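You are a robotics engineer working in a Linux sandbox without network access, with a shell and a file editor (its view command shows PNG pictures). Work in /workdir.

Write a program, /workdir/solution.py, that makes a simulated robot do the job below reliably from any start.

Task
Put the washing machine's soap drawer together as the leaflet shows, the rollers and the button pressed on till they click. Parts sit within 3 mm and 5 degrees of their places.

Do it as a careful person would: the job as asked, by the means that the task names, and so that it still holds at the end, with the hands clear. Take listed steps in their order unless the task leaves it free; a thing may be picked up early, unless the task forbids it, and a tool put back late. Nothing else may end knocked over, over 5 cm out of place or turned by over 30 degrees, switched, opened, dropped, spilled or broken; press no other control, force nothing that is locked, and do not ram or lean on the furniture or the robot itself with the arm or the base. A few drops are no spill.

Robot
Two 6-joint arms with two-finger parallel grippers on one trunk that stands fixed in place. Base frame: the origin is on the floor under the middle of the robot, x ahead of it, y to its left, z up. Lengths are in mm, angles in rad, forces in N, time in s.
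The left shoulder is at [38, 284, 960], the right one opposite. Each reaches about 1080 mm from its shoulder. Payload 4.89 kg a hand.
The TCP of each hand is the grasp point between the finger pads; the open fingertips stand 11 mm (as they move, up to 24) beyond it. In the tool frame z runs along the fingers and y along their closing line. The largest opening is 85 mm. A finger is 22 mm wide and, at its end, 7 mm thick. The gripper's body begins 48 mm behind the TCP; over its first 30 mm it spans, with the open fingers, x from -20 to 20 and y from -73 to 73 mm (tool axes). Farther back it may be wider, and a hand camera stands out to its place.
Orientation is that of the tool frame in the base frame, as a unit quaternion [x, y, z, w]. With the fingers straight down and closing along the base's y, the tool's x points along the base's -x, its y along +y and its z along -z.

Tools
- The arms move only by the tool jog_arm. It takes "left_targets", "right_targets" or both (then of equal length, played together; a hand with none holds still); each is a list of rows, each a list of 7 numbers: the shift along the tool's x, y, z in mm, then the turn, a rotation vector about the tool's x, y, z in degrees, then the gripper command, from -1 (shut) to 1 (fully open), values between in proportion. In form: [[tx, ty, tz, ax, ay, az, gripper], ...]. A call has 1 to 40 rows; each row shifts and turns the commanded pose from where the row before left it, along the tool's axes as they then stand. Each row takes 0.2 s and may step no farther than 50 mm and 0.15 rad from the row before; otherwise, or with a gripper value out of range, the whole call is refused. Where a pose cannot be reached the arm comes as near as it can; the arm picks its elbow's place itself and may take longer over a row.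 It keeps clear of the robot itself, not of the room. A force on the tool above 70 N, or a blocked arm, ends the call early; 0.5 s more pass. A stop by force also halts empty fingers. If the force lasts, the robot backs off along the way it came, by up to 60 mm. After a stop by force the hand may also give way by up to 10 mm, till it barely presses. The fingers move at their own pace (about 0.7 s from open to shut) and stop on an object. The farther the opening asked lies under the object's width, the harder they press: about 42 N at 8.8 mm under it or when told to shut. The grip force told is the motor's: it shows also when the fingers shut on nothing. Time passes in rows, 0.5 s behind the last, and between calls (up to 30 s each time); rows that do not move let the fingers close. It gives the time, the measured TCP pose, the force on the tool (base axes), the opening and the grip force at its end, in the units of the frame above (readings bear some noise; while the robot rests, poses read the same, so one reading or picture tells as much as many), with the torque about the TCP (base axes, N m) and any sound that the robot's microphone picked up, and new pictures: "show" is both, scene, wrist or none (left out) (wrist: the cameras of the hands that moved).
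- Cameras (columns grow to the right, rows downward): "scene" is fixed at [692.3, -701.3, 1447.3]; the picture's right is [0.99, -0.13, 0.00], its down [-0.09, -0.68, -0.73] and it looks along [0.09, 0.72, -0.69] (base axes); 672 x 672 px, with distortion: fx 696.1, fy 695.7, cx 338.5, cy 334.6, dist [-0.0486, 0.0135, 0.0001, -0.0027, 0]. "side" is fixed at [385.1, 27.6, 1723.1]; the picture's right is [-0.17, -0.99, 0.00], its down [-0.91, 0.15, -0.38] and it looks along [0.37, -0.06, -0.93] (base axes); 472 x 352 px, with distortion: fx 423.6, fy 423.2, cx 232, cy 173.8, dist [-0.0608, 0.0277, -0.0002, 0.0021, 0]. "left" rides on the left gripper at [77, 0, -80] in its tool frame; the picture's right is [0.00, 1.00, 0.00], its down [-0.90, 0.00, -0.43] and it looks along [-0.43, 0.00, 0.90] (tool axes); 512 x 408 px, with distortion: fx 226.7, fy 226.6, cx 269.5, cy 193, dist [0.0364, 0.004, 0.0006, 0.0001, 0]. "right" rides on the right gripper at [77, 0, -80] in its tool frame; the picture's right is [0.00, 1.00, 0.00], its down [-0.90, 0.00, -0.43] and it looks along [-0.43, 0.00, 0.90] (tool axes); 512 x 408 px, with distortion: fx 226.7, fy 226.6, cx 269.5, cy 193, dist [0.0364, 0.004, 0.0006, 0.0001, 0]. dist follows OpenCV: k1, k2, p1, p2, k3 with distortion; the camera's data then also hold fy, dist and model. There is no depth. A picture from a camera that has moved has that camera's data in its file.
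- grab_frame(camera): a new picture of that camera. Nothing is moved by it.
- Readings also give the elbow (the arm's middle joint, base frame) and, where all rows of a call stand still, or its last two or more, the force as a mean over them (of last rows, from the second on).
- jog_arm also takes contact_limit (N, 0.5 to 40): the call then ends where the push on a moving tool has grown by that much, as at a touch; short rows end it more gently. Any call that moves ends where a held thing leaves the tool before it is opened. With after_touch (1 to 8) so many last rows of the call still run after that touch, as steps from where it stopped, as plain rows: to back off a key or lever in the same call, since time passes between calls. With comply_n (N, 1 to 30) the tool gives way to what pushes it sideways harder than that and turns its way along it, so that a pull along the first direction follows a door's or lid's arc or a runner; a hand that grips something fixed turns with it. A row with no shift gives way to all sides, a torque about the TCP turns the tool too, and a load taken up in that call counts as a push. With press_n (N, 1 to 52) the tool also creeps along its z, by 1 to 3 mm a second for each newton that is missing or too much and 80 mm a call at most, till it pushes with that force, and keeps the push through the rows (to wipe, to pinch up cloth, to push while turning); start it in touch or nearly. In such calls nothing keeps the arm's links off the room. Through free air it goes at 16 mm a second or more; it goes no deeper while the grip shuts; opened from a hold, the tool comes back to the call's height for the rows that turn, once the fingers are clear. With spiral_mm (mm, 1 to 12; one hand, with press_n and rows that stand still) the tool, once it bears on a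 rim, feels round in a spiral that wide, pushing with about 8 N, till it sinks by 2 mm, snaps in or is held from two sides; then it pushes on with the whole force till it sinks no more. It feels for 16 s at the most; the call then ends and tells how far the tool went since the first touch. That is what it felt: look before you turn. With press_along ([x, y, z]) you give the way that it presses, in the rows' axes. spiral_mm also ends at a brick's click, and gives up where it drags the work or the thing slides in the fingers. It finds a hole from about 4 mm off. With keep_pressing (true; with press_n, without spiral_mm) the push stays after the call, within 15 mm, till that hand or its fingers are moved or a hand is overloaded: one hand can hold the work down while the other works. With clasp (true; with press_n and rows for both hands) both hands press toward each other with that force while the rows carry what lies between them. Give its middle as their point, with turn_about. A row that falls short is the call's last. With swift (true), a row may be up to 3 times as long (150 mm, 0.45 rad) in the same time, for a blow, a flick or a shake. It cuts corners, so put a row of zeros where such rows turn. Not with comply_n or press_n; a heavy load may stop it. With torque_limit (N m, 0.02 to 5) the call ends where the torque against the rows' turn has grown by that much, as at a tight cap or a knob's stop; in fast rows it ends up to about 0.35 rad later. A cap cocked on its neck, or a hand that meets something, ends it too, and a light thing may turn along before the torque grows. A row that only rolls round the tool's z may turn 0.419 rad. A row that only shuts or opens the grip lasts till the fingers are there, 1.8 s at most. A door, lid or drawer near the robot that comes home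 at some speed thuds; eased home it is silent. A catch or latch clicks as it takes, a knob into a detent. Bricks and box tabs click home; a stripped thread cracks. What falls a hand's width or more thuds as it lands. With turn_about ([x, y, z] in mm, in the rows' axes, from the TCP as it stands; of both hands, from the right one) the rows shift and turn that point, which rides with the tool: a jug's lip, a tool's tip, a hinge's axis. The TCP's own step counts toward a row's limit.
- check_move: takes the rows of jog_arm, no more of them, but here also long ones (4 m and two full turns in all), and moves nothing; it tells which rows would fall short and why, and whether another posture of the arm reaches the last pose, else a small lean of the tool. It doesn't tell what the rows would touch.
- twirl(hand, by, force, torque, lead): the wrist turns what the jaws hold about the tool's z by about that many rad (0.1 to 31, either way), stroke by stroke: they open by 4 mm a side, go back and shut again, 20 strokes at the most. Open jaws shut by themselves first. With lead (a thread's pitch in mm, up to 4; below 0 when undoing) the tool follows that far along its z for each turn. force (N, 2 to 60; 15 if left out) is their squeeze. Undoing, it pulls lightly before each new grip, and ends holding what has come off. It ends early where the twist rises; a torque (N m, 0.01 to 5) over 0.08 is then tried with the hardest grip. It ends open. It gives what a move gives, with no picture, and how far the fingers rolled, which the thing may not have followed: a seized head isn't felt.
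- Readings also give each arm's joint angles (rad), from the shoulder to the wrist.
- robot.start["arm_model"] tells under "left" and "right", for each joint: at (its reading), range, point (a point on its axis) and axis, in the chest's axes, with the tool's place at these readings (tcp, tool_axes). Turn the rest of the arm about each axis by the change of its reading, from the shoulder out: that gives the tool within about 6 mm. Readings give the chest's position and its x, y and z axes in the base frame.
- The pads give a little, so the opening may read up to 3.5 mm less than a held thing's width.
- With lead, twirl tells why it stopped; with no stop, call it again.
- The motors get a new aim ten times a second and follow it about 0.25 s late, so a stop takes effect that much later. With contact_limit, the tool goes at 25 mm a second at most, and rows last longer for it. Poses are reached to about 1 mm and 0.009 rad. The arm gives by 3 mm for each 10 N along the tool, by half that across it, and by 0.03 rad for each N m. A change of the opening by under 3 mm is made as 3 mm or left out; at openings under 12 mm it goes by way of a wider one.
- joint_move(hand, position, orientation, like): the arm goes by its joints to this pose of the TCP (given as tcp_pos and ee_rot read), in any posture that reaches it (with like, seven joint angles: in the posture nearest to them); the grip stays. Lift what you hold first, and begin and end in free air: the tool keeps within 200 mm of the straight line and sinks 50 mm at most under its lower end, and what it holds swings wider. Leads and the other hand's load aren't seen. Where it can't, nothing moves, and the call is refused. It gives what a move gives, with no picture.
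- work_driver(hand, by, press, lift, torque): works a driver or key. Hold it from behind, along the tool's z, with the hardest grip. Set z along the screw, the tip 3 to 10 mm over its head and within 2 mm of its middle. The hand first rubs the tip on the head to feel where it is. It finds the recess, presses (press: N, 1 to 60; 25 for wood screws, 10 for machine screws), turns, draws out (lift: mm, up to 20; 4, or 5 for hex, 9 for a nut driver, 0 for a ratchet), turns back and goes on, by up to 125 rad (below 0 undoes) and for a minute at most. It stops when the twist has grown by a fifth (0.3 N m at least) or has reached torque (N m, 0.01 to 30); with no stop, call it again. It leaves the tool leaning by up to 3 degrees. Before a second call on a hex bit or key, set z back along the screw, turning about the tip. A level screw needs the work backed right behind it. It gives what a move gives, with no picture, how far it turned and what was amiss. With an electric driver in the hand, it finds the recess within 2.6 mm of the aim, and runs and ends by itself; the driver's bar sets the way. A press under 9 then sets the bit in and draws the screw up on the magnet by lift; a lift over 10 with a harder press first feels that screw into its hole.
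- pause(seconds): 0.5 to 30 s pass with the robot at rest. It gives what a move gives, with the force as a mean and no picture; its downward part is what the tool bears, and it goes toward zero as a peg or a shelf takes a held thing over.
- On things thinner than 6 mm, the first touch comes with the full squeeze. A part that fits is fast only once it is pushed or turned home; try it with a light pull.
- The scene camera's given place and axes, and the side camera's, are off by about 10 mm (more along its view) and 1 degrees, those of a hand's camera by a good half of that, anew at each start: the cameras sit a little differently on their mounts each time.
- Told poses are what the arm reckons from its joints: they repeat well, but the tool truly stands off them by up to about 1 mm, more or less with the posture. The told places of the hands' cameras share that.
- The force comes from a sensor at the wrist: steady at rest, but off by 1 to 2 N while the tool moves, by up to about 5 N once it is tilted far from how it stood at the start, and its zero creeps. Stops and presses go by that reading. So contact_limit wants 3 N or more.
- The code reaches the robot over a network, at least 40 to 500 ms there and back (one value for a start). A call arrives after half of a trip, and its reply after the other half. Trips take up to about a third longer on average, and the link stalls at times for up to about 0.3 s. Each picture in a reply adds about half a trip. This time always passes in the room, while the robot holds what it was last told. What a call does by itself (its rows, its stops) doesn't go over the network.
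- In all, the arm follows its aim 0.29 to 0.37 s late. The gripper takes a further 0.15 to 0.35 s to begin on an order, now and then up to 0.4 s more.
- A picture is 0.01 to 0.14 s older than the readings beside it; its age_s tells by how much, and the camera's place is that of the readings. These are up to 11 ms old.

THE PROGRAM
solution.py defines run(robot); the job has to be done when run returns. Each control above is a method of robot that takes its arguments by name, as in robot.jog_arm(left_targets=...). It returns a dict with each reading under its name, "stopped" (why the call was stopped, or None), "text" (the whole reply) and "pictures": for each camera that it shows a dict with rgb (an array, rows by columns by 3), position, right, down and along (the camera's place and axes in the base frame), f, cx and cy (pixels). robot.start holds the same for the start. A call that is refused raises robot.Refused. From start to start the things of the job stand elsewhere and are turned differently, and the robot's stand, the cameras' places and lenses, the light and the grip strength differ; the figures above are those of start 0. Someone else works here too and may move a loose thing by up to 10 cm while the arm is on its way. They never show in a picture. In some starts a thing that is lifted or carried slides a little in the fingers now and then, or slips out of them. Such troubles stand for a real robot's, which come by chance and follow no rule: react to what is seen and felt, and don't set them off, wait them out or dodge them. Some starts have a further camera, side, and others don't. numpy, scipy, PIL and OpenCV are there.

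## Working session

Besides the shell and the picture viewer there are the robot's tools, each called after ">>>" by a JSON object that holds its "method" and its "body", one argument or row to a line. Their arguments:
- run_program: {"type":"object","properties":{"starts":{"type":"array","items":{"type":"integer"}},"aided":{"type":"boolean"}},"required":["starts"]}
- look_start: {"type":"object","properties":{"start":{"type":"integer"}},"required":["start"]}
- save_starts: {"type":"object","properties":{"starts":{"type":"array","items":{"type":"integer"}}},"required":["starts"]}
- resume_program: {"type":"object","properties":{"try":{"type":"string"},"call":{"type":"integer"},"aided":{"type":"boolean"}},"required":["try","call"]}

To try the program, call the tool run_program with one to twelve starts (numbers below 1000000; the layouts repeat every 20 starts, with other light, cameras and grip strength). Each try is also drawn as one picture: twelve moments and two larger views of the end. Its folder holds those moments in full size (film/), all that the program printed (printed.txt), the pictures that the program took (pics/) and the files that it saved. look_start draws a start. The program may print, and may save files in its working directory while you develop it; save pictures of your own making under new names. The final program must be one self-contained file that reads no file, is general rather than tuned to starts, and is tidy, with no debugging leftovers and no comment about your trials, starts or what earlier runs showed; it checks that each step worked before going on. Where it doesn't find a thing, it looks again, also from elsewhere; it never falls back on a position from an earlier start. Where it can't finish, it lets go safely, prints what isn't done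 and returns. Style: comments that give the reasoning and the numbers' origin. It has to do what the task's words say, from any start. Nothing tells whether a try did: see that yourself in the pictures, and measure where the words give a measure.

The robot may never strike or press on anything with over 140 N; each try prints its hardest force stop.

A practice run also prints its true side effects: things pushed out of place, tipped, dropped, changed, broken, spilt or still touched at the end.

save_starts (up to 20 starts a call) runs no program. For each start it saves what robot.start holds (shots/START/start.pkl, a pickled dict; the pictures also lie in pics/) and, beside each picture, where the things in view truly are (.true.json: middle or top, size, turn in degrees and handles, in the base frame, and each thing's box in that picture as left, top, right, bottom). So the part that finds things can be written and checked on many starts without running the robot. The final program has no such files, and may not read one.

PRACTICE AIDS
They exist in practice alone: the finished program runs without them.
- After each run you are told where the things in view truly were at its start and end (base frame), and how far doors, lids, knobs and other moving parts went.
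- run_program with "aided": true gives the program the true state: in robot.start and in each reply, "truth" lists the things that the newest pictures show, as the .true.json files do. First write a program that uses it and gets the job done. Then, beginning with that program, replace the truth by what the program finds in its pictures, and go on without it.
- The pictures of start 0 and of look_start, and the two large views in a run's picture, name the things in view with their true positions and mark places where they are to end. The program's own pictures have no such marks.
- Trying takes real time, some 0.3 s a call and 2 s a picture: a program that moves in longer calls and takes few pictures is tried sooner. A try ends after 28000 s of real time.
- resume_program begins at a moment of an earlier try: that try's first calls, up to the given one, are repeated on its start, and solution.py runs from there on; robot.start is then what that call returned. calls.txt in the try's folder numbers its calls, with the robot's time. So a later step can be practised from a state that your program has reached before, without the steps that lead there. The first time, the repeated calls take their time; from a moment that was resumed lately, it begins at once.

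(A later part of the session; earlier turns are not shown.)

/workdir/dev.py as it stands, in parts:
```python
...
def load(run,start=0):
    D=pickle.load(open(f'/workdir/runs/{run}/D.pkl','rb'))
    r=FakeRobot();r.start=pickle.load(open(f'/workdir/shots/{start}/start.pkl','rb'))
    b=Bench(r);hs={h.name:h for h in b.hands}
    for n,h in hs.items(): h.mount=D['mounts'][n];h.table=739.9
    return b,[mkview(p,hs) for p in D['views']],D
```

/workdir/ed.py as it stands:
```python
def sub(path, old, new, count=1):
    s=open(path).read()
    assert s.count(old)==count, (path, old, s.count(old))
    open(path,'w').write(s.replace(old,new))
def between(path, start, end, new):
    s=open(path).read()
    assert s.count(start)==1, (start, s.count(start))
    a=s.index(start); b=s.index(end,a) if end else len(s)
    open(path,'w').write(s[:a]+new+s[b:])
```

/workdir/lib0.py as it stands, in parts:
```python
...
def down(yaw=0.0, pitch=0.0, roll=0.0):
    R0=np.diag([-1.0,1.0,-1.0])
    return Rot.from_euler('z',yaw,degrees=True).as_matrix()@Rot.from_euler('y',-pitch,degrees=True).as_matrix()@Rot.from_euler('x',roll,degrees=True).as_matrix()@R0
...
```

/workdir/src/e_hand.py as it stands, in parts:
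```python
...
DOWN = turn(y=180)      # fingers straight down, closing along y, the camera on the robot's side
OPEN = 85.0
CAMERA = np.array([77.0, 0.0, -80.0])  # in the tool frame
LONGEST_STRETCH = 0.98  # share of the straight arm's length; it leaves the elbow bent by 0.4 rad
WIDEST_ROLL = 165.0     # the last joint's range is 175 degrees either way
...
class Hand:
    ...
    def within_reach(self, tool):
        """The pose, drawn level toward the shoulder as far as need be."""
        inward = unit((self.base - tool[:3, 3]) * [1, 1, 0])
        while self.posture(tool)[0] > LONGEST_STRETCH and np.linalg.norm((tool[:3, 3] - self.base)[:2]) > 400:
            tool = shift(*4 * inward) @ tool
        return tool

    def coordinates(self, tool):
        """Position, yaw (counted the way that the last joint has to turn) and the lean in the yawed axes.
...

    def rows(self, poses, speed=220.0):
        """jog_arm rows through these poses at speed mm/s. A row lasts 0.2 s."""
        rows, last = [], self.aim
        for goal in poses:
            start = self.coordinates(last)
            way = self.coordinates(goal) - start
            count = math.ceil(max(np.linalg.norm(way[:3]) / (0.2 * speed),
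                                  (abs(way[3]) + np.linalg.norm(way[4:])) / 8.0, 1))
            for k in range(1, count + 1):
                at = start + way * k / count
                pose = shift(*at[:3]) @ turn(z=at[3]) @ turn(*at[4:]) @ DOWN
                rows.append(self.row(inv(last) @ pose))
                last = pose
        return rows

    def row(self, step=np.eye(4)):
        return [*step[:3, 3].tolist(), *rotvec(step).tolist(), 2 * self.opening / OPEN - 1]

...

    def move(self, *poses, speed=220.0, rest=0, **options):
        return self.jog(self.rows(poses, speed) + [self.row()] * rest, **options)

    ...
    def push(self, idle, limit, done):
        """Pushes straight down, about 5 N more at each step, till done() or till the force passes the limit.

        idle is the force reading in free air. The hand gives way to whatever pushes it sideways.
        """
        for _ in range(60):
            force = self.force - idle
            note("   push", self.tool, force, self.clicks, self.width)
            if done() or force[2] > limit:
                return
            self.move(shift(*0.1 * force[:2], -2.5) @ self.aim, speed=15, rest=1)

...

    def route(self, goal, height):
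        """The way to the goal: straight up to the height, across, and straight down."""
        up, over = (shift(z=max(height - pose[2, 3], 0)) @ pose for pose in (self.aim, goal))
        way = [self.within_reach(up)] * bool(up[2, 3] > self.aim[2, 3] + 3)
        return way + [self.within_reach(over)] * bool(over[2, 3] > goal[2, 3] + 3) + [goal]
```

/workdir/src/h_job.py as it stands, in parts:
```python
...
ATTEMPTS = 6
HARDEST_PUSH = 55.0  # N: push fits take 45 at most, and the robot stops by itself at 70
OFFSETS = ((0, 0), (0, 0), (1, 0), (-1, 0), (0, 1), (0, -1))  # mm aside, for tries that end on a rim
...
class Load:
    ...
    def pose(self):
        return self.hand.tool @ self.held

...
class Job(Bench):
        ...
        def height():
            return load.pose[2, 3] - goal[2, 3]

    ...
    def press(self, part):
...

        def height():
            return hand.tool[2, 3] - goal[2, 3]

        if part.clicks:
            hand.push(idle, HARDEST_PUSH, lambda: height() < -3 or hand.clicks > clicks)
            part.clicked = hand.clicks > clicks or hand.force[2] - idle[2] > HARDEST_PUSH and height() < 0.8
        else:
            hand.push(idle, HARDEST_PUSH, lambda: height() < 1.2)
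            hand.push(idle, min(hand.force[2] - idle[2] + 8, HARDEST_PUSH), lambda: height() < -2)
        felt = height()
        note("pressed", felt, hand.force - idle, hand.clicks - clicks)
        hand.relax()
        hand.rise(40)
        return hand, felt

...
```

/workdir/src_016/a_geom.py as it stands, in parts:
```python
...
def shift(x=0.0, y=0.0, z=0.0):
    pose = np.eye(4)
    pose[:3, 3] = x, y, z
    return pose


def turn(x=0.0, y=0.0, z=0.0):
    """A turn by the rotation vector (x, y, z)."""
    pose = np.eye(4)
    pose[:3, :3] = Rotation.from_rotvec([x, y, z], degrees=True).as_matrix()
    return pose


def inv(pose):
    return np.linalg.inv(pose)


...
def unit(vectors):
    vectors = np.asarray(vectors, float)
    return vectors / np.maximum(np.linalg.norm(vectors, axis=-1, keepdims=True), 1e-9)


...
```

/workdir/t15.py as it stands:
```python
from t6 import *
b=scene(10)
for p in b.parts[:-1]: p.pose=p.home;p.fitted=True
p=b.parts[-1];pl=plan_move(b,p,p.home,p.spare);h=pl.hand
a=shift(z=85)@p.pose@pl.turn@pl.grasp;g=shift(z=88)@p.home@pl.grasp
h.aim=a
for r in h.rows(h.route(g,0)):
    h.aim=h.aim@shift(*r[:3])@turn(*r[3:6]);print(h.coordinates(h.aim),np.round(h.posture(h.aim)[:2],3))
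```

```bash
cd /workdir && for r in 101 111 123; do echo == $r; grep -E "=====|TROUBLE|SLID|rim|wedged|pressed|touch|met|lowered|pushed|inspect" runs/017_start$r/log.txt | cut -c1-130; done
```

```text
== 101
[25] ===== pink insert left 1.11 <-0.0 0.0 47.7 yaw -90.0 lean [-0. -0.]>
[30] lowered True <0.02 -0.10 20.39 yaw -0.18 rv [0.16 0.01]> [-0.24 -0.97  1.54] stopped in row 8 (left hand): the force on the t
[30] pushed <-0.90 -1.26 12.89 yaw -0.06 rv [-0.3   0.13]>
[32] inspect 0.97 1.00 446 [ 0.86 -0.68 12.72 -0.15  0.31 -0.07]
[33] touch right <695.7 -11.0 801.4 yaw 1.3 lean [ 0. -0.]> 13.36
[33] pressed 0.06 [-5.8  -3.   52.62] 0
[35] inspect 0.91 0.97 428 [ 0.54 -0.64  0.23 -0.17  0.27 -0.02]
[35] ===== blue insert left 1.24 <-0.0 0.0 47.7 yaw -90.0 lean [-0. -0.]>
[37] TROUBLE blue insert it is not where it was
[40] ===== blue insert left 1.27 <-0.0 0.0 47.7 yaw -90.0 lean [-0. -0.]>
[45] lowered True <0.24 0.04 19.37 yaw 0.06 rv [ 0.02 -0.2 ]> [ 0.85  0.78 -2.34] stopped in row 8 (left hand): the force on the t
[45] pushed <0.13 -1.03 0.07 yaw -0.17 rv [-0.43  0.04]>
[47] inspect 0.97 0.98 428 [ 0.8  -0.05  0.13  0.16  0.13  0.02]
[47] ===== tube in the pink insert left 0.63 <-0.0 0.0 65.0 yaw 0.0 lean [ 0. -0.]>
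[52] lowered False <0.12 0.33 0.33 yaw 0.04 rv [-0.02  0.  ]> [-0.25  0.29  3.12] None
[52] pushed <0.47 0.02 0.23 yaw 0.16 rv [-0.03 -0.23]>
[54] inspect 0.91 0.94 187 [ 0.31  0.38  0.52  0.13 -0.27 -0.25]
[54] ===== tube in the blue insert left 0.62 <-0.0 0.0 65.0 yaw 0.0 lean [ 0. -0.]>
[59] lowered True <0.21 -0.44 0.40 yaw -0.01 rv [-0.19  0.08]> [-0.06  0.    1.16] stopped in row 15 (left hand): the force on the
[59] pushed <0.84 -0.13 0.40 yaw -0.01 rv [-0.14 -0.26]>
[61] inspect 0.91 0.94 184 [ 0.59  0.49  0.39  0.01 -0.48  0.08]
[61] ===== pink cover left 3.11 <-0.0 0.0 26.3 yaw 0.0 lean [ 0. -0.]>
[66] lowered False <-0.15 -0.06 5.31 yaw 0.15 rv [-0.21  0.05]> [-1.15  0.66 -0.29] None
[66] pushed <-0.15 -0.06 5.31 yaw 0.15 rv [-0.21  0.05]>
[68] inspect 0.88 1.00 254 [ 0.19  0.38  0.14  0.64 -0.19 -0.03]
[68] ===== blue cover left 2.79 <-0.0 0.0 26.3 yaw 0.0 lean [ 0. -0.]>
[73] lowered False <-0.20 0.51 4.90 yaw 0.28 rv [0.18 0.03]> [ 0.62 -0.07  0.79] None
[73] pushed <-0.20 0.51 4.90 yaw 0.28 rv [0.18 0.03]>
[75] inspect 0.91 1.00 254 [ 0.38  0.2  -0.37 -0.12 -0.16  0.29]
[75] ===== comb right 1.16 <-0.0 0.0 68.3 yaw 0.0 lean [ 0. -0.]>
[80] lowered False <-0.19 0.08 -0.80 yaw 0.21 rv [-0.02  0.15]> [-1.19 -0.21  3.09] None
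[80] pushed <0.19 -0.62 -1.00 yaw 0.21 rv [-0.11  0.06]>
[82] inspect 0.80 1.00 208 [-0.4   0.01  0.15 -0.02  1.95  0.73]
[82] ===== flap right 1.96 <-0.0 0.0 70.3 yaw 0.0 lean [ 0. -0.]>
[87] lowered False <-0.34 -0.46 -0.64 yaw -0.15 rv [0.03 0.34]> [-0.73 -0.66  2.47] None
[87] pushed <-0.04 -0.86 -0.74 yaw -0.15 rv [-0.21  0.26]>
[89] inspect 0.83 0.93 150 [ 0.21 -0.01 -0.56 -0.81  0.6   0.78]
[89] ===== left roller right 1.40 <-0.0 0.0 28.4 yaw 0.0 lean [ 0. -0.]>
[94] lowered True <0.17 0.15 2.29 yaw 0.14 rv [ 0.1  -0.18]> [-0.04  0.11  0.57] stopped in row 7 (right hand): the force on the t
[94] pushed <0.57 0.09 1.99 yaw 0.14 rv [-0.02 -0.18]>
[96] inspect 0.95 0.78 146 [ 0.42  0.04  1.78 -0.42 -1.31 -0.07]
[97] touch left <617.3 89.8 803.4 yaw 1.4 lean [0. 0.]> 0.62
[97] touch right <789.8 -68.9 800.3 yaw 1.4 lean [0. 0.]> 2.16
[97] pressed 0.26 [-1.82 -1.31 23.64] 1
[99] inspect 0.96 0.79 148 [ 0.41 -0.23 -0.   -0.6  -2.05 -0.08]
[99] ===== right roller right 1.41 <-0.0 0.0 28.4 yaw 0.0 lean [ 0. -0.]>
[104] lowered True <0.10 0.24 10.65 yaw 0.17 rv [0.13 0.09]> [-0.37  0.03 -0.09] stopped in row 5 (right hand): the force on the t
[104] wedged? [-0.34  0.2  -0.4 ]
[104] on a rim <0.61 0.32 14.35 yaw 0.17 rv [0.13 0.09]>
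[106] lowered True <0.39 -0.44 10.72 yaw 0.28 rv [ 0.25 -0.  ]> [-0.43 -0.4   0.65] stopped in row 5 (right hand): the force on th
[106] wedged? [ 0.02 -0.07 -0.4 ]
[106] on a rim <0.60 -0.31 14.32 yaw 0.28 rv [ 0.13 -0.  ]>
[108] lowered True <-0.36 0.38 10.68 yaw 0.23 rv [-0.34 -0.09]> [-0.46 -0.55  0.05] stopped in row 5 (right hand): the force on th
[108] wedged? [-0.46  0.29 -0.54]
[108] on a rim <-0.16 0.47 14.58 yaw 0.23 rv [-0.34 -0.09]>
[110] lowered True <0.04 -0.42 1.94 yaw 0.19 rv [-0.11  0.25]> [-0.16  0.37  1.08] stopped in row 7 (right hand): the force on the
[110] pushed <0.37 -0.17 0.64 yaw 0.19 rv [ 0.   -0.21]>
[112] inspect 0.94 0.87 154 [-0.01 -0.03  0.32 -0.63 -0.68 -0.16]
[112] ===== button right 1.43 <-0.0 0.0 28.3 yaw 0.0 lean [ 0. -0.]>
[117] lowered True <0.27 -0.30 7.48 yaw 0.14 rv [-0.09 -0.28]> [ 0.12 -0.35 -0.27] stopped in row 6 (right hand): the force on the
[117] wedged? [ 0.33 -0.49 -0.9 ]
[117] on a rim <0.08 -0.46 11.28 yaw 0.14 rv [0.   0.28]>
[119] lowered True <0.22 0.47 2.27 yaw -0.39 rv [0.01 0.3 ]> [-0.19  0.15  1.69] stopped in row 6 (right hand): the force on the t
[119] pushed <0.39 -0.45 1.97 yaw -0.39 rv [-0.25 -0.1 ]>
[121] inspect 0.96 0.96 158 [ 0.15  0.12  2.54  0.88 -0.08  0.14]
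[122] touch left <699.0 -69.2 815.9 yaw -28.3 lean [ 0. -0.]> 1.80
[122] pressed 0.30 [-3.01  3.43 30.87] 1
[124] inspect 0.96 0.93 156 [-0.31  0.17  1.64  0.33 -1.03  0.06]
[124] ===== panel right 1.41 <-4.5 -0.0 78.5 yaw 90.0 lean [ 0. -0.]>
[129] lowered True <0.33 0.32 0.55 yaw 0.12 rv [ 0.09 -0.09]> [-0.18  0.12  1.13] stopped in row 19 (right hand): the force on the
[129] pushed <0.25 0.98 0.35 yaw 0.12 rv [ 0.2 -0.1]>
[131] inspect 0.84 1.00 299 [ 0.82  0.11  0.07 -0.07 -0.09  0.14]
== 111
[25] ===== pink insert left 1.05 <-0.0 0.0 47.7 yaw -90.0 lean [-0. -0.]>
[30] lowered True <0.98 -0.07 17.39 yaw 0.13 rv [-0.13 -0.14]> [ 0.1   0.16 -2.62] stopped in row 9 (left hand): the force on the 
[30] pushed <0.51 0.18 -0.00 yaw 0.13 rv [-0.29 -0.3 ]>
[32] inspect 0.87 0.98 428 [ 0.66  0.3   0.87  0.94 -0.63  0.18]
[32] ===== blue insert left 1.30 <-0.0 0.0 55.8 yaw 0.0 lean [ 0. -0.]>
[37] lowered True <-0.07 -0.61 18.87 yaw -0.04 rv [-0.19  0.04]> [ 0.03 -0.41 -2.41] stopped in row 8 (left hand): the force on th
[37] pushed <1.29 -0.98 -0.13 yaw -0.04 rv [-0.08 -0.42]>
[39] inspect 0.90 0.95 452 [ 1.05 -1.04 -0.35 -0.01 -0.12 -0.15]
[39] ===== tube in the pink insert left 0.72 <-0.0 0.0 68.0 yaw 0.0 lean [ 0. -0.]>
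[44] lowered False <0.78 -0.35 0.31 yaw 0.33 rv [-0.16 -0.1 ]> [-0.96  0.33  3.93] None
[44] pushed <1.20 -0.47 0.22 yaw 0.33 rv [-0.13 -0.33]>
[46] inspect 0.81 0.83 202 [ 0.73 -0.34 -0.62 -0.65  0.69  0.79]
[46] ===== tube in the blue insert left 0.72 <-0.0 0.0 68.0 yaw 0.0 lean [ 0. -0.]>
[51] lowered True <0.31 -0.11 1.40 yaw 0.01 rv [-0.03  0.02]> [-0.46  0.37  0.39] stopped in row 16 (left hand): the force on the 
[51] pushed <0.56 -0.09 1.39 yaw 0.01 rv [-0.08 -0.23]>
[53] inspect 0.76 0.86 209 [ 0.31 -0.2   1.2   0.13  0.32 -0.17]
[53] ===== pink cover left 2.61 <-0.0 0.0 26.3 yaw 0.0 lean [ 0. -0.]>
[58] lowered False <0.48 -0.19 5.22 yaw 0.12 rv [-0.06 -0.24]> [-0.19 -0.43  0.33] None
[58] pushed <0.48 -0.19 5.22 yaw 0.12 rv [-0.06 -0.24]>
[60] inspect 0.90 0.97 253 [ 0.28  0.21 -0.44  0.01  0.5  -0.03]
[60] ===== blue cover left 2.49 <-0.0 0.0 26.3 yaw 0.0 lean [ 0. -0.]>
[65] lowered False <0.13 -0.14 4.89 yaw -0.10 rv [ 0.15 -0.19]> [-0.36 -0.47 -0.08] None
[65] pushed <0.13 -0.14 4.89 yaw -0.10 rv [ 0.15 -0.19]>
[67] inspect 0.91 0.91 254 [ 0.12 -0.15  0.03 -1.12 -0.23 -0.05]
[67] ===== comb right 1.77 <-0.0 0.0 70.3 yaw 0.0 lean [ 0. -0.]>
[72] lowered True <0.15 -0.44 -0.25 yaw -0.23 rv [0.19 0.09]> [ 0.19 -0.08  0.31] stopped in row 15 (right hand): the force on the
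[72] pushed <0.97 0.01 -0.55 yaw -0.23 rv [ 0.31 -0.25]>
[74] inspect 0.81 0.99 211 [ 0.41 -0.61  0.13 -1.16 -0.25 -0.79]
[74] ===== flap right 1.19 <-0.0 0.0 68.3 yaw 0.0 lean [ 0. -0.]>
[79] lowered False <0.16 -0.02 -0.32 yaw -0.01 rv [-0.13  0.18]> [-1.11 -0.83  3.14] None
[79] pushed <0.67 0.12 -0.41 yaw -0.01 rv [-0.02 -0.16]>
[81] inspect 0.83 0.87 228 [-0.26 -0.33  0.49 -1.    0.1  -0.56]
[81] ===== left roller right 4.65 <-2.8 0.0 29.7 yaw 0.0 lean [ 0. -8.]>
[86] lowered True <-0.36 0.39 1.81 yaw 0.01 rv [0.08 0.3 ]> [0.01 0.1  0.96] stopped in row 7 (right hand): the force on the tool 
[86] pushed <-0.27 0.01 0.82 yaw 0.08 rv [-0.09  0.15]>
[88] inspect 0.80 0.97 162 [-0.02 -0.11  0.47  0.16 -0.15  0.1 ]
[88] ===== right roller right 1.79 <-0.0 0.0 28.4 yaw 0.0 lean [ 0. -0.]>
[93] lowered True <-0.44 0.20 1.63 yaw 0.30 rv [0.16 0.13]> [0.6  0.27 0.57] stopped in row 7 (right hand): the force on the tool 
[93] pushed <-0.20 0.17 0.53 yaw -0.10 rv [0.08 0.05]>
[95] inspect 0.79 0.88 150 [-0.04 -0.4   0.11 -1.78  1.15  0.07]
[95] ===== button right 1.10 <-0.0 0.0 28.3 yaw 0.0 lean [ 0. -0.]>
[100] lowered True <0.20 -0.14 1.66 yaw -0.13 rv [ 0.1  -0.01]> [0.27 0.18 1.22] stopped in row 6 (right hand): the force on the t
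[100] pushed <0.57 -0.08 1.26 yaw -0.01 rv [ 0.22 -0.35]>
[102] inspect 0.72 0.64 168 [ 0.27 -0.    1.74  0.36 -0.1  -0.22]
[103] touch right <821.0 -15.9 815.8 yaw 13.8 lean [ 0. -0.]> 1.78
[103] pressed 0.08 [-2.12 -1.32 19.76] 1
[105] inspect 0.76 0.69 174 [-0.09 -0.23  1.26  0.5  -1.01 -0.01]
[105] ===== panel right 1.80 <-4.5 -0.0 78.5 yaw 90.0 lean [ 0. -0.]>
[110] lowered True <0.30 0.14 0.56 yaw -0.05 rv [-0.1   0.02]> [-0.01  0.08  0.97] stopped in row 19 (right hand): the force on th
[110] pushed <0.92 0.57 0.48 yaw 0.11 rv [-0.01 -0.22]>
[112] inspect 0.86 0.98 230 [ 0.34  0.75  0.13 -0.22 -0.07 -0.01]
== 123
[25] ===== pink insert left 1.16 <-0.0 0.0 47.7 yaw -90.0 lean [-0. -0.]>
[30] lowered True <0.95 -0.13 16.72 yaw 0.03 rv [ 0.22 -0.18]> [ 0.16 -0.45  1.39] stopped in row 10 (left hand): the force on the
[30] pushed <1.29 -0.21 0.01 yaw 0.03 rv [-0.34 -0.09]>
[32] inspect 0.89 1.00 428 [0.72 0.09 0.3  0.38 0.26 0.03]
[32] ===== blue insert left 1.29 <-0.0 0.0 55.8 yaw 0.0 lean [ 0. -0.]>
[37] lowered True <0.64 0.30 20.20 yaw 0.03 rv [ 0.06 -0.15]> [ 0.77 -0.54  1.26] stopped in row 8 (left hand): the force on the t
[37] pushed <1.05 -0.54 12.60 yaw -0.09 rv [-0.29 -0.6 ]>
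[39] inspect 0.92 0.98 472 [ 0.93 -0.26 12.51  0.21 -0.5  -0.03]
[40] touch right <747.7 29.7 801.3 yaw 2.4 lean [-0.  0.]> 13.03
[40] pressed 1.03 [-2.28 -0.36 37.51] 0
[42] inspect 0.89 0.98 452 [ 1.17  0.16  0.67 -2.59 -0.27  0.16]
[42] ===== tube in the pink insert left 1.02 <-0.0 0.0 68.0 yaw 0.0 lean [ 0. -0.]>
[47] lowered False <-0.13 0.69 0.54 yaw 0.27 rv [ 0.05 -0.15]> [-0.09 -0.04  1.72] None
[47] pushed <0.17 0.55 0.34 yaw 0.15 rv [-0.03 -0.29]>
[49] inspect 0.85 0.90 269 [ 0.06  0.53  1.12 -0.41 -0.41  0.04]
[49] ===== tube in the blue insert left 0.72 <-0.0 0.0 68.0 yaw 0.0 lean [ 0. -0.]>
[54] lowered False <0.19 0.31 0.59 yaw 0.22 rv [ 0.24 -0.01]> [-0.75  0.32  3.83] None
[54] pushed <0.68 0.29 0.59 yaw 0.21 rv [ 0.27 -0.24]>
[56] inspect 0.90 0.88 197 [0.17 0.25 0.5  0.11 0.24 0.3 ]
[56] ===== pink cover left 2.73 <-0.0 0.0 26.3 yaw 0.0 lean [ 0. -0.]>
[61] lowered False <-0.14 0.20 4.41 yaw 0.04 rv [ 0.08 -0.25]> [ 0.61 -0.61  0.71] None
[61] pushed <-0.14 0.20 4.41 yaw 0.04 rv [ 0.08 -0.25]>
[63] inspect 0.87 0.91 271 [-0.14  0.46 -0.11 -0.69 -0.15 -0.05]
[63] ===== blue cover left 2.48 <-0.0 0.0 26.3 yaw 0.0 lean [ 0. -0.]>
[68] lowered False <-0.28 0.11 5.21 yaw -0.10 rv [-0.1 -0.1]> [ 0.36 -0.29 -0.47] None
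[68] pushed <-0.28 0.11 5.21 yaw -0.10 rv [-0.1 -0.1]>
[70] inspect 0.91 0.96 255 [ 0.28  0.23  0.25 -0.37  0.2   0.  ]
[70] ===== comb right 0.93 <-0.0 0.0 65.8 yaw 0.0 lean [ 0. -0.]>
[75] lowered False <-0.79 0.37 -0.20 yaw 0.14 rv [-0.01 -0.03]> [-0.89 -0.82  5.01] None
[75] pushed <-0.01 0.68 -0.30 yaw 0.14 rv [ 0.1  -0.26]>
[77] inspect 0.71 1.00 224 [-0.56  0.82  0.36  0.97 -0.34  0.32]
[77] ===== flap right 2.93 <-2.8 0.0 71.6 yaw 0.0 lean [ 0. -8.]>
[82] lowered False <0.41 0.22 -0.20 yaw 0.20 rv [-0.04  0.12]> [-0.7  -0.2   4.31] None
[82] pushed <1.00 0.45 -0.27 yaw 0.21 rv [ 0.06 -0.35]>
[84] inspect 0.79 0.90 252 [ 0.52 -0.33 -0.17 -1.94 -0.16 -1.24]
[84] ===== left roller left 4.93 <-9.3 0.0 30.8 yaw 0.0 lean [  0. -24.]>
[89] lowered True <-0.17 0.31 1.82 yaw -0.08 rv [ 0.22 -0.12]> [-0.04 -0.13  1.01] stopped in row 7 (left hand): the force on the 
[89] pushed <0.30 0.57 1.51 yaw -0.10 rv [ 0.54 -0.62]>
[91] inspect 0.76 0.98 174 [-0.   -0.16  1.78 -1.29 -0.58 -0.24]
[92] touch right <730.2 -50.1 803.2 yaw 2.4 lean [-0.  0.]> 0.52
[92] touch left <885.8 125.2 800.2 yaw 2.4 lean [-0.  0.]> 1.55
[92] pressed 0.05 [-3.22  1.6  24.88] 1
[94] inspect 0.92 0.90 179 [-0.09 -0.02  0.27  0.45 -0.96  0.07]
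[94] ===== right roller right 3.92 <-2.8 0.0 29.7 yaw 0.0 lean [ 0. -8.]>
[99] lowered True <0.04 -0.53 9.78 yaw -0.14 rv [-0.01 -0.23]> [ 0.52 -0.45 -0.46] stopped in row 6 (right hand): the force on the
[99] pushed <0.26 -1.06 1.49 yaw -0.17 rv [-0.42 -0.46]>
[101] inspect 0.96 1.00 176 [ 0.44  0.17  1.46  1.09 -0.45  0.31]
[102] touch left <724.8 102.3 803.3 yaw 2.4 lean [ 0. -0.]> 0.28
[102] touch right <902.3 -58.8 801.6 yaw 2.4 lean [ 0.3 -8. ]> 1.67
[102] pressed -0.23 [-4.16 -1.25 29.85] 1
[104] inspect 0.94 0.96 176 [ 0.14 -0.1   0.38  0.01 -1.33 -0.02]
[104] ===== button left 2.86 <-5.9 0.0 30.4 yaw 0.0 lean [  0. -16.]>
[109] lowered True <-0.08 -0.52 2.22 yaw -0.08 rv [0.06 0.03]> [-0.61 -0.56  0.6 ] stopped in row 6 (left hand): the force on the 
[109] pushed <0.18 -0.50 1.97 yaw -0.19 rv [ 0.13 -0.43]>
[111] inspect 0.89 0.85 171 [ 0.22 -0.37  1.94 -0.04 -0.77 -0.19]
[112] touch left <894.8 30.0 816.6 yaw -27.4 lean [-3.7 -7.1]> 1.72
[112] pressed -0.08 [-0.56  0.54 21.43] 1
[114] inspect 0.84 0.83 183 [-0.29  0.08  1.54 -0.4  -1.2  -0.02]
[114] ===== panel right 1.82 <-4.5 -0.0 78.5 yaw 90.0 lean [ 0. -0.]>
[119] lowered True <0.38 0.81 0.60 yaw -0.38 rv [0.23 0.03]> [-0.26 -0.45  1.63] stopped in row 19 (right hand): the force on the 
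[119] pushed <0.82 0.40 0.43 yaw -0.22 rv [ 0.14 -0.38]>
[121] inspect 0.99 1.00 295 [-0.05 -0.12  0.73 -0.17 -1.13 -0.  ]
```

```bash
cd /workdir && sed -n '/===== pink insert/,/===== blue/p' runs/017_start101/log.txt | cut -c1-130; sed -n '/===== blue insert/,/===== tube/p' runs/017_start123/log.txt | cut -c1-130
```

```text
[25] ===== pink insert left 1.11 <-0.0 0.0 47.7 yaw -90.0 lean [-0. -0.]>
[26] confirm 0.99 0.99 245 <686.61 407.75 740.02 yaw 173.15 rv [ 0.03 -0.  ]>
[27] confirm 0.98 0.98 330 <686.61 407.76 740.38 yaw 173.04 rv [ 0.05 -0.01]>
[27] gripped 56.00 [0.08 0.61 0.83] [ 0.2   0.63 -0.2  -0.08  0.18  0.01]
[28] held 0.97 [ 0.28  0.09  0.21  0.1  -0.36  0.  ] 56.00
[28] seat 0.05 0 (0 0)
[29] held 0.95 [ 0.11 -0.03  0.19  0.13 -0.31  0.04] 56.00
[29] shell 0.95 672 [-0.23 -1.    0.44 -0.   -0.   -0.09]
[30] held 0.94 [ 0.03 -0.01 -0.33  0.11 -0.46  0.04] 56.00
[30] shell 0.97 518 [ 0.32 -0.08  0.28  0.03 -0.02 -0.  ]
[30] lowered True <0.02 -0.10 20.39 yaw -0.18 rv [0.16 0.01]> [-0.24 -0.97  1.54] stopped in row 8 (left hand): the force on the t
[30]    push <696.8 -15.5 811.9 yaw 1.0 lean [0.1 0.7]> [-0.24 -0.97  1.54] 0 56.00
[30]    push <696.8 -15.5 811.9 yaw 1.0 lean [0.1 0.7]> [-0.74 -0.67  4.04] 0 56.00
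[30]    push <696.9 -15.5 811.8 yaw 1.0 lean [0.1 0.7]> [-2.34  0.13 10.44] 0 56.00
[30]    push <697.6 -15.5 810.0 yaw 1.0 lean [-0.   0.6]> [-1.44 -0.07 10.24] 0 56.00
[30]    push <697.4 -15.7 808.8 yaw 1.0 lean [-0.   0.5]> [-0.64  0.23 14.24] 0 56.00
[30]    push <697.4 -15.7 808.8 yaw 1.0 lean [-0.   0.5]> [-1.84  1.03 17.84] 0 56.00
[30]    push <697.5 -15.9 807.6 yaw 1.0 lean [-0.   0.3]> [-1.34  1.13 21.04] 0 56.00
[30]    push <697.8 -16.3 806.0 yaw 1.1 lean [-0.   0.5]> [-1.94  0.73 21.64] 0 56.00
[30]    push <697.7 -16.2 805.9 yaw 1.1 lean [-0.1  0.3]> [-1.34 -0.67 26.64] 0 56.00
[30]    push <697.6 -16.3 804.4 yaw 1.1 lean [-0.   0.2]> [-2.04  1.53 28.74] 0 56.00
[30] pushed <-0.90 -1.26 12.89 yaw -0.06 rv [-0.3   0.13]>
[32] shell 0.94 1364 [-0.36  0.06 -0.15 -0.01  0.01  0.04]
[32] inspect 0.97 1.00 446 [ 0.86 -0.68 12.72 -0.15  0.31 -0.07]
[33] shell 0.96 672 [ 0.23  0.95 -0.4   0.01 -0.02  0.12]
[33] touch right <695.7 -11.0 801.4 yaw 1.3 lean [ 0. -0.]> 13.36
[33]    push <694.2 -10.8 814.8 yaw 1.3 lean [ 0.2 -0.1]> [0.7  0.2  1.12] 0 0.00
[33]    push <694.2 -10.8 814.8 yaw 1.3 lean [ 0.2 -0.1]> [-0.3  -0.7   4.12] 0 0.00
[33]    push <694.9 -10.4 814.6 yaw 1.3 lean [ 0.2 -0.2]> [-1.7  -1.6  10.12] 0 0.00
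[33]    push <694.9 -10.4 814.6 yaw 1.3 lean [ 0.1 -0.2]> [-2.9  -2.   14.52] 0 0.00
[33]    push <694.9 -10.4 814.5 yaw 1.1 lean [ 0.1 -0.3]> [-4.6  -2.8  20.42] 0 0.00
[33]    push <694.9 -10.3 814.5 yaw 1.5 lean [ 0.  -0.5]> [-2.2  -1.2  23.62] 0 0.00
[33]    push <694.7 -9.8 813.6 yaw 1.6 lean [ 0.1 -0.5]> [-3.9   0.   28.12] 0 0.00
[33]    push <694.9 -9.2 811.9 yaw 1.6 lean [ 0.2 -0.6]> [-2.7   2.1  29.02] 0 0.00
[33]    push <694.9 -9.1 808.9 yaw 1.6 lean [ 0.2 -0.7]> [-0.1   2.3  27.92] 0 0.00
[33]    push <694.5 -8.4 806.2 yaw 1.6 lean [ 0.2 -0.6]> [-1.2   3.7  27.72] 0 0.00
[33]    push <694.8 -8.6 804.1 yaw 1.6 lean [ 0.4 -0.6]> [-1.6   3.1  28.52] 0 0.00
[33]    push <694.5 -8.8 803.0 yaw 1.6 lean [ 0.1 -0.7]> [-2.1  -0.1  31.82] 0 0.00
[33]    push <694.6 -9.5 802.8 yaw 1.6 lean [ 0.  -0.8]> [-3.   -2.2  35.42] 0 0.00
[33]    push <694.7 -10.5 801.6 yaw 1.6 lean [-0.2 -0.7]> [-4.8  -5.1  39.72] 0 0.00
[33]    push <694.7 -10.5 801.6 yaw 1.6 lean [-0.2 -0.7]> [-4.8  -5.1  39.72] 0 0.00
[33]    push <694.6 -10.5 801.5 yaw 1.6 lean [-0.2 -1. ]> [-3.8  -4.5  43.42] 0 0.00
[33]    push <694.6 -10.6 801.5 yaw 1.6 lean [ 0.  -1.1]> [-4.2  -2.6  46.82] 0 0.00
[33]    push <694.5 -10.5 801.5 yaw 1.6 lean [-0.1 -1.1]> [-5.8  -3.   52.62] 0 0.00
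[33] pressed 0.06 [-5.8  -3.   52.62] 0
[35] shell 0.94 1382 [ 0.36  0.18 -0.19 -0.01  0.03  0.07]
[35] inspect 0.91 0.97 428 [ 0.54 -0.64  0.23 -0.17  0.27 -0.02]
[35] checkpoint 78 blue insert
[35] ===== blue insert left 1.24 <-0.0 0.0 47.7 yaw -90.0 lean [-0. -0.]>
[32] ===== blue insert left 1.29 <-0.0 0.0 55.8 yaw 0.0 lean [ 0. -0.]>
[33] confirm 0.99 0.99 230 <823.95 214.61 743.54 yaw -0.09 rv [ 0.01 -0.02]>
[34] confirm 0.98 0.98 328 <824.08 214.75 743.42 yaw 0.03 rv [ 0.   -0.04]>
[34] gripped 43.90 [ 0.39 -0.5   0.45] [-0.15  0.2  -0.72 -0.23 -0.06 -0.06]
[35] held 0.96 [-0.17  0.58 -0.15 -0.08 -0.46 -0.01] 43.90
[35] seat 0.36 0 (0 0)
[36] held 0.94 [-0.28  0.31 -0.31 -0.08 -0.39 -0.02] 43.90
[36] shell 0.97 413 [-0.37  0.19  0.02 -0.02  0.   -0.04]
[37] held 0.95 [ 0.09  0.28 -0.49 -0.06 -0.21  0.02] 43.90
[37] shell 0.95 417 [ 0.08  0.05  0.19 -0.   -0.01 -0.01]
[37] lowered True <0.64 0.30 20.20 yaw 0.03 rv [ 0.06 -0.15]> [ 0.77 -0.54  1.26] stopped in row 8 (left hand): the force on the t
[37]    push <747.7 26.8 818.8 yaw 2.5 lean [ 0. -0.]> [ 0.77 -0.54  1.26] 0 43.90
[37]    push <747.7 26.8 818.8 yaw 2.5 lean [ 0. -0.]> [-0.43 -0.04  4.26] 0 43.90
[37]    push <747.8 26.8 818.8 yaw 2.5 lean [ 0. -0.]> [-1.43  0.76 10.56] 0 43.90
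[37]    push <747.9 26.7 817.4 yaw 2.4 lean [ 0. -0.]> [-2.23  0.66 12.16] 0 43.90
[37]    push <748.0 26.8 815.6 yaw 2.4 lean [-0.1 -0.1]> [-1.63 -1.14 13.86] 0 43.90
[37]    push <748.0 26.8 815.6 yaw 2.4 lean [-0.1 -0.2]> [-0.33  0.46 17.26] 0 43.90
[37]    push <747.9 26.7 815.2 yaw 2.4 lean [-0.1 -0.2]> [-2.03  0.56 21.76] 0 43.90
[37]    push <747.9 26.4 812.6 yaw 2.5 lean [-0.1 -0.3]> [-1.23  0.86 22.36] 0 43.90
[37]    push <747.9 26.3 812.4 yaw 2.5 lean [-0.1 -0.3]> [-2.93  1.56 26.86] 0 43.90
[37]    push <747.7 26.3 811.2 yaw 2.4 lean [-0.3 -0.5]> [-1.33  0.16 27.66] 0 43.90
[37] pushed <1.05 -0.54 12.60 yaw -0.09 rv [-0.29 -0.6 ]>
[39] shell 0.92 1138 [-0.06 -0.07 -0.22  0.01 -0.01  0.02]
[39] inspect 0.92 0.98 472 [ 0.93 -0.26 12.51  0.21 -0.5  -0.03]
[40] shell 0.93 319 [ 0.74 -0.53 -0.19 -0.01  0.02 -0.07]
[40] touch right <747.7 29.7 801.3 yaw 2.4 lean [-0.  0.]> 13.03
[40]    push <746.7 30.3 814.3 yaw 2.4 lean [ 0.1 -0.2]> [ 0.12 -0.26  0.11] 0 0.00
[40]    push <746.6 30.3 814.2 yaw 2.4 lean [ 0.1 -0.2]> [-1.28 -0.66  5.61] 0 0.00
[40]    push <746.6 30.3 814.2 yaw 2.4 lean [ 0.1 -0.2]> [-2.18 -1.26  8.91] 0 0.00
[40]    push <746.6 30.3 814.1 yaw 2.4 lean [ 0.  -0.2]> [-3.48 -1.66 12.71] 0 0.00
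[40]    push <746.6 30.3 814.1 yaw 2.4 lean [ 0.1 -0.5]> [-1.98 -1.16 17.91] 0 0.00
[40]    push <746.6 30.3 814.1 yaw 2.4 lean [ 0.1 -0.6]> [-2.68 -1.36 21.41] 0 0.00
[40]    push <746.7 30.8 813.5 yaw 2.3 lean [ 0.1 -0.7]> [-3.48 -0.56 25.51] 0 0.00
[40]    push <746.8 31.9 811.8 yaw 2.4 lean [ 0.4 -0.9]> [-1.68  2.34 26.31] 0 0.00
[40]    push <746.7 32.1 809.4 yaw 2.3 lean [ 0.5 -0.9]> [-0.68  3.34 26.81] 0 0.00
[40]    push <746.6 31.8 807.0 yaw 2.3 lean [ 0.4 -0.9]> [-0.58  2.64 26.71] 0 0.00
[40]    push <746.5 31.8 804.6 yaw 2.3 lean [ 0.2 -1. ]> [ 0.22  0.94 27.41] 0 0.00
[40]    push <746.7 31.6 802.4 yaw 2.3 lean [ 0.1 -0.8]> [-2.38 -0.76 29.01] 0 0.00
[40]    push <746.7 31.6 802.4 yaw 2.3 lean [ 0.1 -0.8]> [-2.38 -0.76 29.01] 0 0.00
[40]    push <746.7 31.6 802.4 yaw 2.3 lean [ 0.2 -1. ]> [-0.58  0.74 32.21] 0 0.00
[40]    push <746.6 31.4 802.3 yaw 2.3 lean [ 0.3 -1.1]> [-2.28 -0.36 37.51] 0 0.00
[40] pressed 1.03 [-2.28 -0.36 37.51] 0
[42] shell 0.94 1150 [-0.42 -0.05  0.15 -0.   -0.04 -0.02]
[42] inspect 0.89 0.98 452 [ 1.17  0.16  0.67 -2.59 -0.27  0.16]
[42] checkpoint 104 tube in the pink insert
[42] ===== tube in the pink insert left 1.02 <-0.0 0.0 68.0 yaw 0.0 lean [ 0. -0.]>
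```

```bash
cd /workdir && cat > tt.py <<'EOF'
import pickle,sys,numpy as np
D=pickle.load(open(f'runs/{sys.argv[1]}/D.pkl','rb'))
last={}
for k,v in enumerate(D['views']):
    for t in v['truth'] or []:
        if len(sys.argv)>2 and sys.argv[2] in t['name']:
            s=(tuple(t['centre']),t.get('yaw'),t.get('tilt'))
            if s not in last: print(k,t['name'],*s);last[s]=1
print(D['views'][-1]['truth'][0])
for t in D['views'][-1]['truth']: print(t['name'],t['centre'],t.get('yaw'),t.get('tilt'))
EOF
python tt.py 017_start123 "blue softener"
```

```text
0 blue softener insert (824.0, 215.0, 766.0) -90.0 0
0 blue softener cover (736.0, 215.0, 750.0) -90.0 0
35 blue softener insert (824.0, 215.0, 850.0) -90.0 0
36 blue softener insert (748.0, 26.0, 849.0) -87.0 1
37 blue softener insert (747.0, 26.0, 800.0) -87.0 1
38 blue softener insert (748.0, 26.0, 779.0) -88.0 0
41 blue softener insert (748.0, 27.0, 767.0) -88.0 3
48 blue softener insert (749.0, 27.0, 767.0) -87.0 3
66 blue softener cover (736.0, 215.0, 834.0) -90.0 0
67 blue softener cover (749.0, 28.0, 834.0) -88.0 3
68 blue softener cover (749.0, 28.0, 823.0) -88.0 3
69 blue softener cover (749.0, 28.0, 789.0) -88.0 3
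76 blue softener cover (747.0, 29.0, 789.0) -88.0 3
93 blue softener cover (748.0, 29.0, 789.0) -88.0 3
100 blue softener insert (749.0, 27.0, 767.0) -88.0 3
103 blue softener cover (749.0, 29.0, 789.0) -87.0 3
113 blue softener cover (749.0, 29.0, 789.0) -88.0 3
120 blue softener insert (750.0, 27.0, 767.0) -88.0 3
{'name': 'soap drawer shell', 'centre': [799.0, 29.0, 765.0], 'size': [204.0, 224.0, 50.0], 'yaw': -88.0, 'tilt': 0, 'foot_top_z': [740.0, 790.0]}
soap drawer shell [799.0, 29.0, 765.0] -88.0 0
blue softener insert [750.0, 27.0, 767.0] -88.0 3
white siphon tube [750.0, 28.0, 781.0] -91.0 3
blue softener cover [749.0, 29.0, 789.0] -88.0 3
pink bleach insert [836.0, 31.0, 766.0] 92.0 0
white siphon tube [836.0, 31.0, 780.0] -110.0 0
pink bleach cover [835.0, 31.0, 788.0] -87.0 0
blue liquid flap [829.0, 81.0, 772.0] -88.0 0
grey prewash comb [782.0, -21.0, 772.0] -88.0 0
white front panel [685.0, 24.0, 774.0] -88.0 1
black guide roller [896.0, -59.0, 770.0] -4.0 0
black guide roller [888.0, 125.0, 770.0] -121.0 0
orange release button [889.0, 33.0, 784.0] -64.0 0
cup tray [750.0, 260.0, 746.0] -90.0 0
panel tray [770.0, -231.0, 749.0] -79.0 0
soap drawer leaflet [1032.0, -27.0, 873.0] -88.0 0
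```

```bash
cd /workdir && python - <<'EOF'
from ed import *
p='src/e_hand.py'
between(p,'    def rows(self, poses','    def row(self','''    def steps(self, start, goal, speed=SPEED):
        """The way from start to goal as one pose for each row. A row lasts 0.2 s and turns 8.6 degrees at most."""
        start = self.coordinates(start)
        way = self.coordinates(goal) - start
        count = math.ceil(max(np.linalg.norm(way[:3]) / (0.2 * speed), (abs(way[3]) + np.linalg.norm(way[4:])) / 8.0, 1))
        return [shift(*at[:3]) @ turn(z=at[3]) @ turn(*at[4:]) @ DOWN
                for at in (start + way * k / count for k in range(1, count + 1))]

    def rows(self, poses, speed):
        way = [self.aim]
        for goal in poses:
            way += self.steps(way[-1], goal, speed)
        return [self.row(inv(last) @ pose) for last, pose in zip(way, way[1:])]

''')
sub(p,'def move(self, *poses, speed=220.0,','def move(self, *poses, speed=SPEED,')
sub(p,'''OPEN = 85.0
''','''OPEN = 85.0
SPEED = 220.0           # mm/s through free air; a row allows 250
''')
between(p,'    def route(self, goal, height):',None,'''    def route(self, goal, height):
        """The way to the goal: straight up to the height, across within reach, and straight down."""
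        up, over = (self.within_reach(shift(z=max(height - pose[2, 3], 0)) @ pose) for pose in (self.aim, goal))
        across = [self.within_reach(pose) for pose in self.steps(up, over, 0.95 * SPEED)]
        return [up] * bool(up[2, 3] > self.aim[2, 3] + 3) + across[:-1] + [over] * bool(over[2, 3] > goal[2, 3] + 3) + [goal]

''')
sub(p,'''        idle is the force reading in free air. The hand gives way to whatever pushes it sideways.
''','''        idle is the force reading in free air. The hand gives way to what pushes it sideways, except
        for a small share of the push, which keeps a tall part from leaning over.
''')
sub(p,'''            self.move(shift(*0.1 * force[:2], -2.5) @ self.aim''','''            aside = unit(force[:2]) * max(np.linalg.norm(force[:2]) - 0.12 * force[2], 0)
            self.move(shift(*0.1 * aside, -2.5) @ self.aim''')
p='src/h_job.py'
sub(p,'lambda: height() < 1.2)','lambda: height() < 0.6)')
sub(p,'HARDEST_PUSH = 55.0','HARDEST_PUSH = 57.0')
EOF
sed -i 's/h.rows(h.route(g,0))/h.rows(h.route(g,0),220)/; s/print(h.coordinates(h.aim),/print(np.round(np.linalg.norm(r[:3]),1),h.coordinates(h.aim),/' t15.py; python t15.py; tail -5 src/e_hand.py
```

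```text
11.6 [ 852.39 -264.05  909.56   81.23   -0.     16.      0.  ] [ 0.91 74.44]
11.6 [ 853.44 -252.51  909.51   73.45   -0.     16.      0.  ] [ 0.93 65.83]
11.6 [ 854.49 -240.97  909.47   65.68    0.     16.     -0.  ] [ 0.94 57.39]
11.6 [ 855.53 -229.43  909.42   57.91   -0.     16.      0.  ] [ 0.96 49.11]
11.6 [ 856.58 -217.89  909.37   50.14   -0.     16.      0.  ] [ 0.97 41.  ]
11.6 [ 849.9  -208.43  909.33   42.36    0.     16.     -0.  ] [ 0.97 33.09]
11.4 [ 843.28 -199.16  909.28   34.59   -0.     16.      0.  ] [ 0.98 25.33]
10.6 [ 840.55 -188.96  909.24   26.82   -0.     16.      0.  ] [ 0.98 17.64]
11.0 [ 834.03 -180.04  909.19   19.05   -0.     16.      0.  ] [ 0.98 10.06]
10.3 [ 831.38 -170.08  909.15   11.27   -0.     16.      0.  ] [0.98 2.5 ]
10.2 [ 828.76 -160.2   909.1     3.5    -0.     16.      0.  ] [ 0.98 -5.04]
11.2 [ 829.96 -149.09  909.06   -4.27   -0.     16.      0.  ] [  0.98 -12.65]
11.2 [ 831.15 -137.96  909.01  -12.05   -0.     16.      0.  ] [  0.98 -20.31]
11.2 [ 832.35 -126.84  908.97  -19.82   -0.     16.      0.  ] [  0.98 -28.05]
13.5 [ 837.28 -114.24  908.92  -27.59   -0.     16.      0.  ] [  0.98 -35.96]
13.6 [ 842.17 -101.54  908.87  -35.36   -0.     16.      0.  ] [  0.98 -44.  ]
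13.7 [847.03 -88.75 908.83 -43.14  -0.    16.     0.  ] [  0.98 -52.2 ]
13.8 [851.86 -75.88 908.78 -50.91  -0.    16.     0.  ] [  0.98 -60.56]
13.8 [856.65 -62.91 908.74 -58.68  -0.    16.     0.  ] [  0.98 -69.08]
16.9 [865.03 -48.18 908.69 -66.45  -0.    16.     0.  ] [  0.98 -77.81]
14.0 [869.73 -35.   908.65 -74.23  -0.    16.     0.  ] [  0.98 -86.61]
14.1 [874.39 -21.75 908.6  -82.    -0.    16.     0.  ] [  0.98 -95.51]
        """The way to the goal: straight up to the height, across within reach, and straight down."""
        up, over = (self.within_reach(shift(z=max(height - pose[2, 3], 0)) @ pose) for pose in (self.aim, goal))
        across = [self.within_reach(pose) for pose in self.steps(up, over, 0.95 * SPEED)]
        return [up] * bool(up[2, 3] > self.aim[2, 3] + 3) + across[:-1] + [over] * bool(over[2, 3] > goal[2, 3] + 3) + [goal]
```

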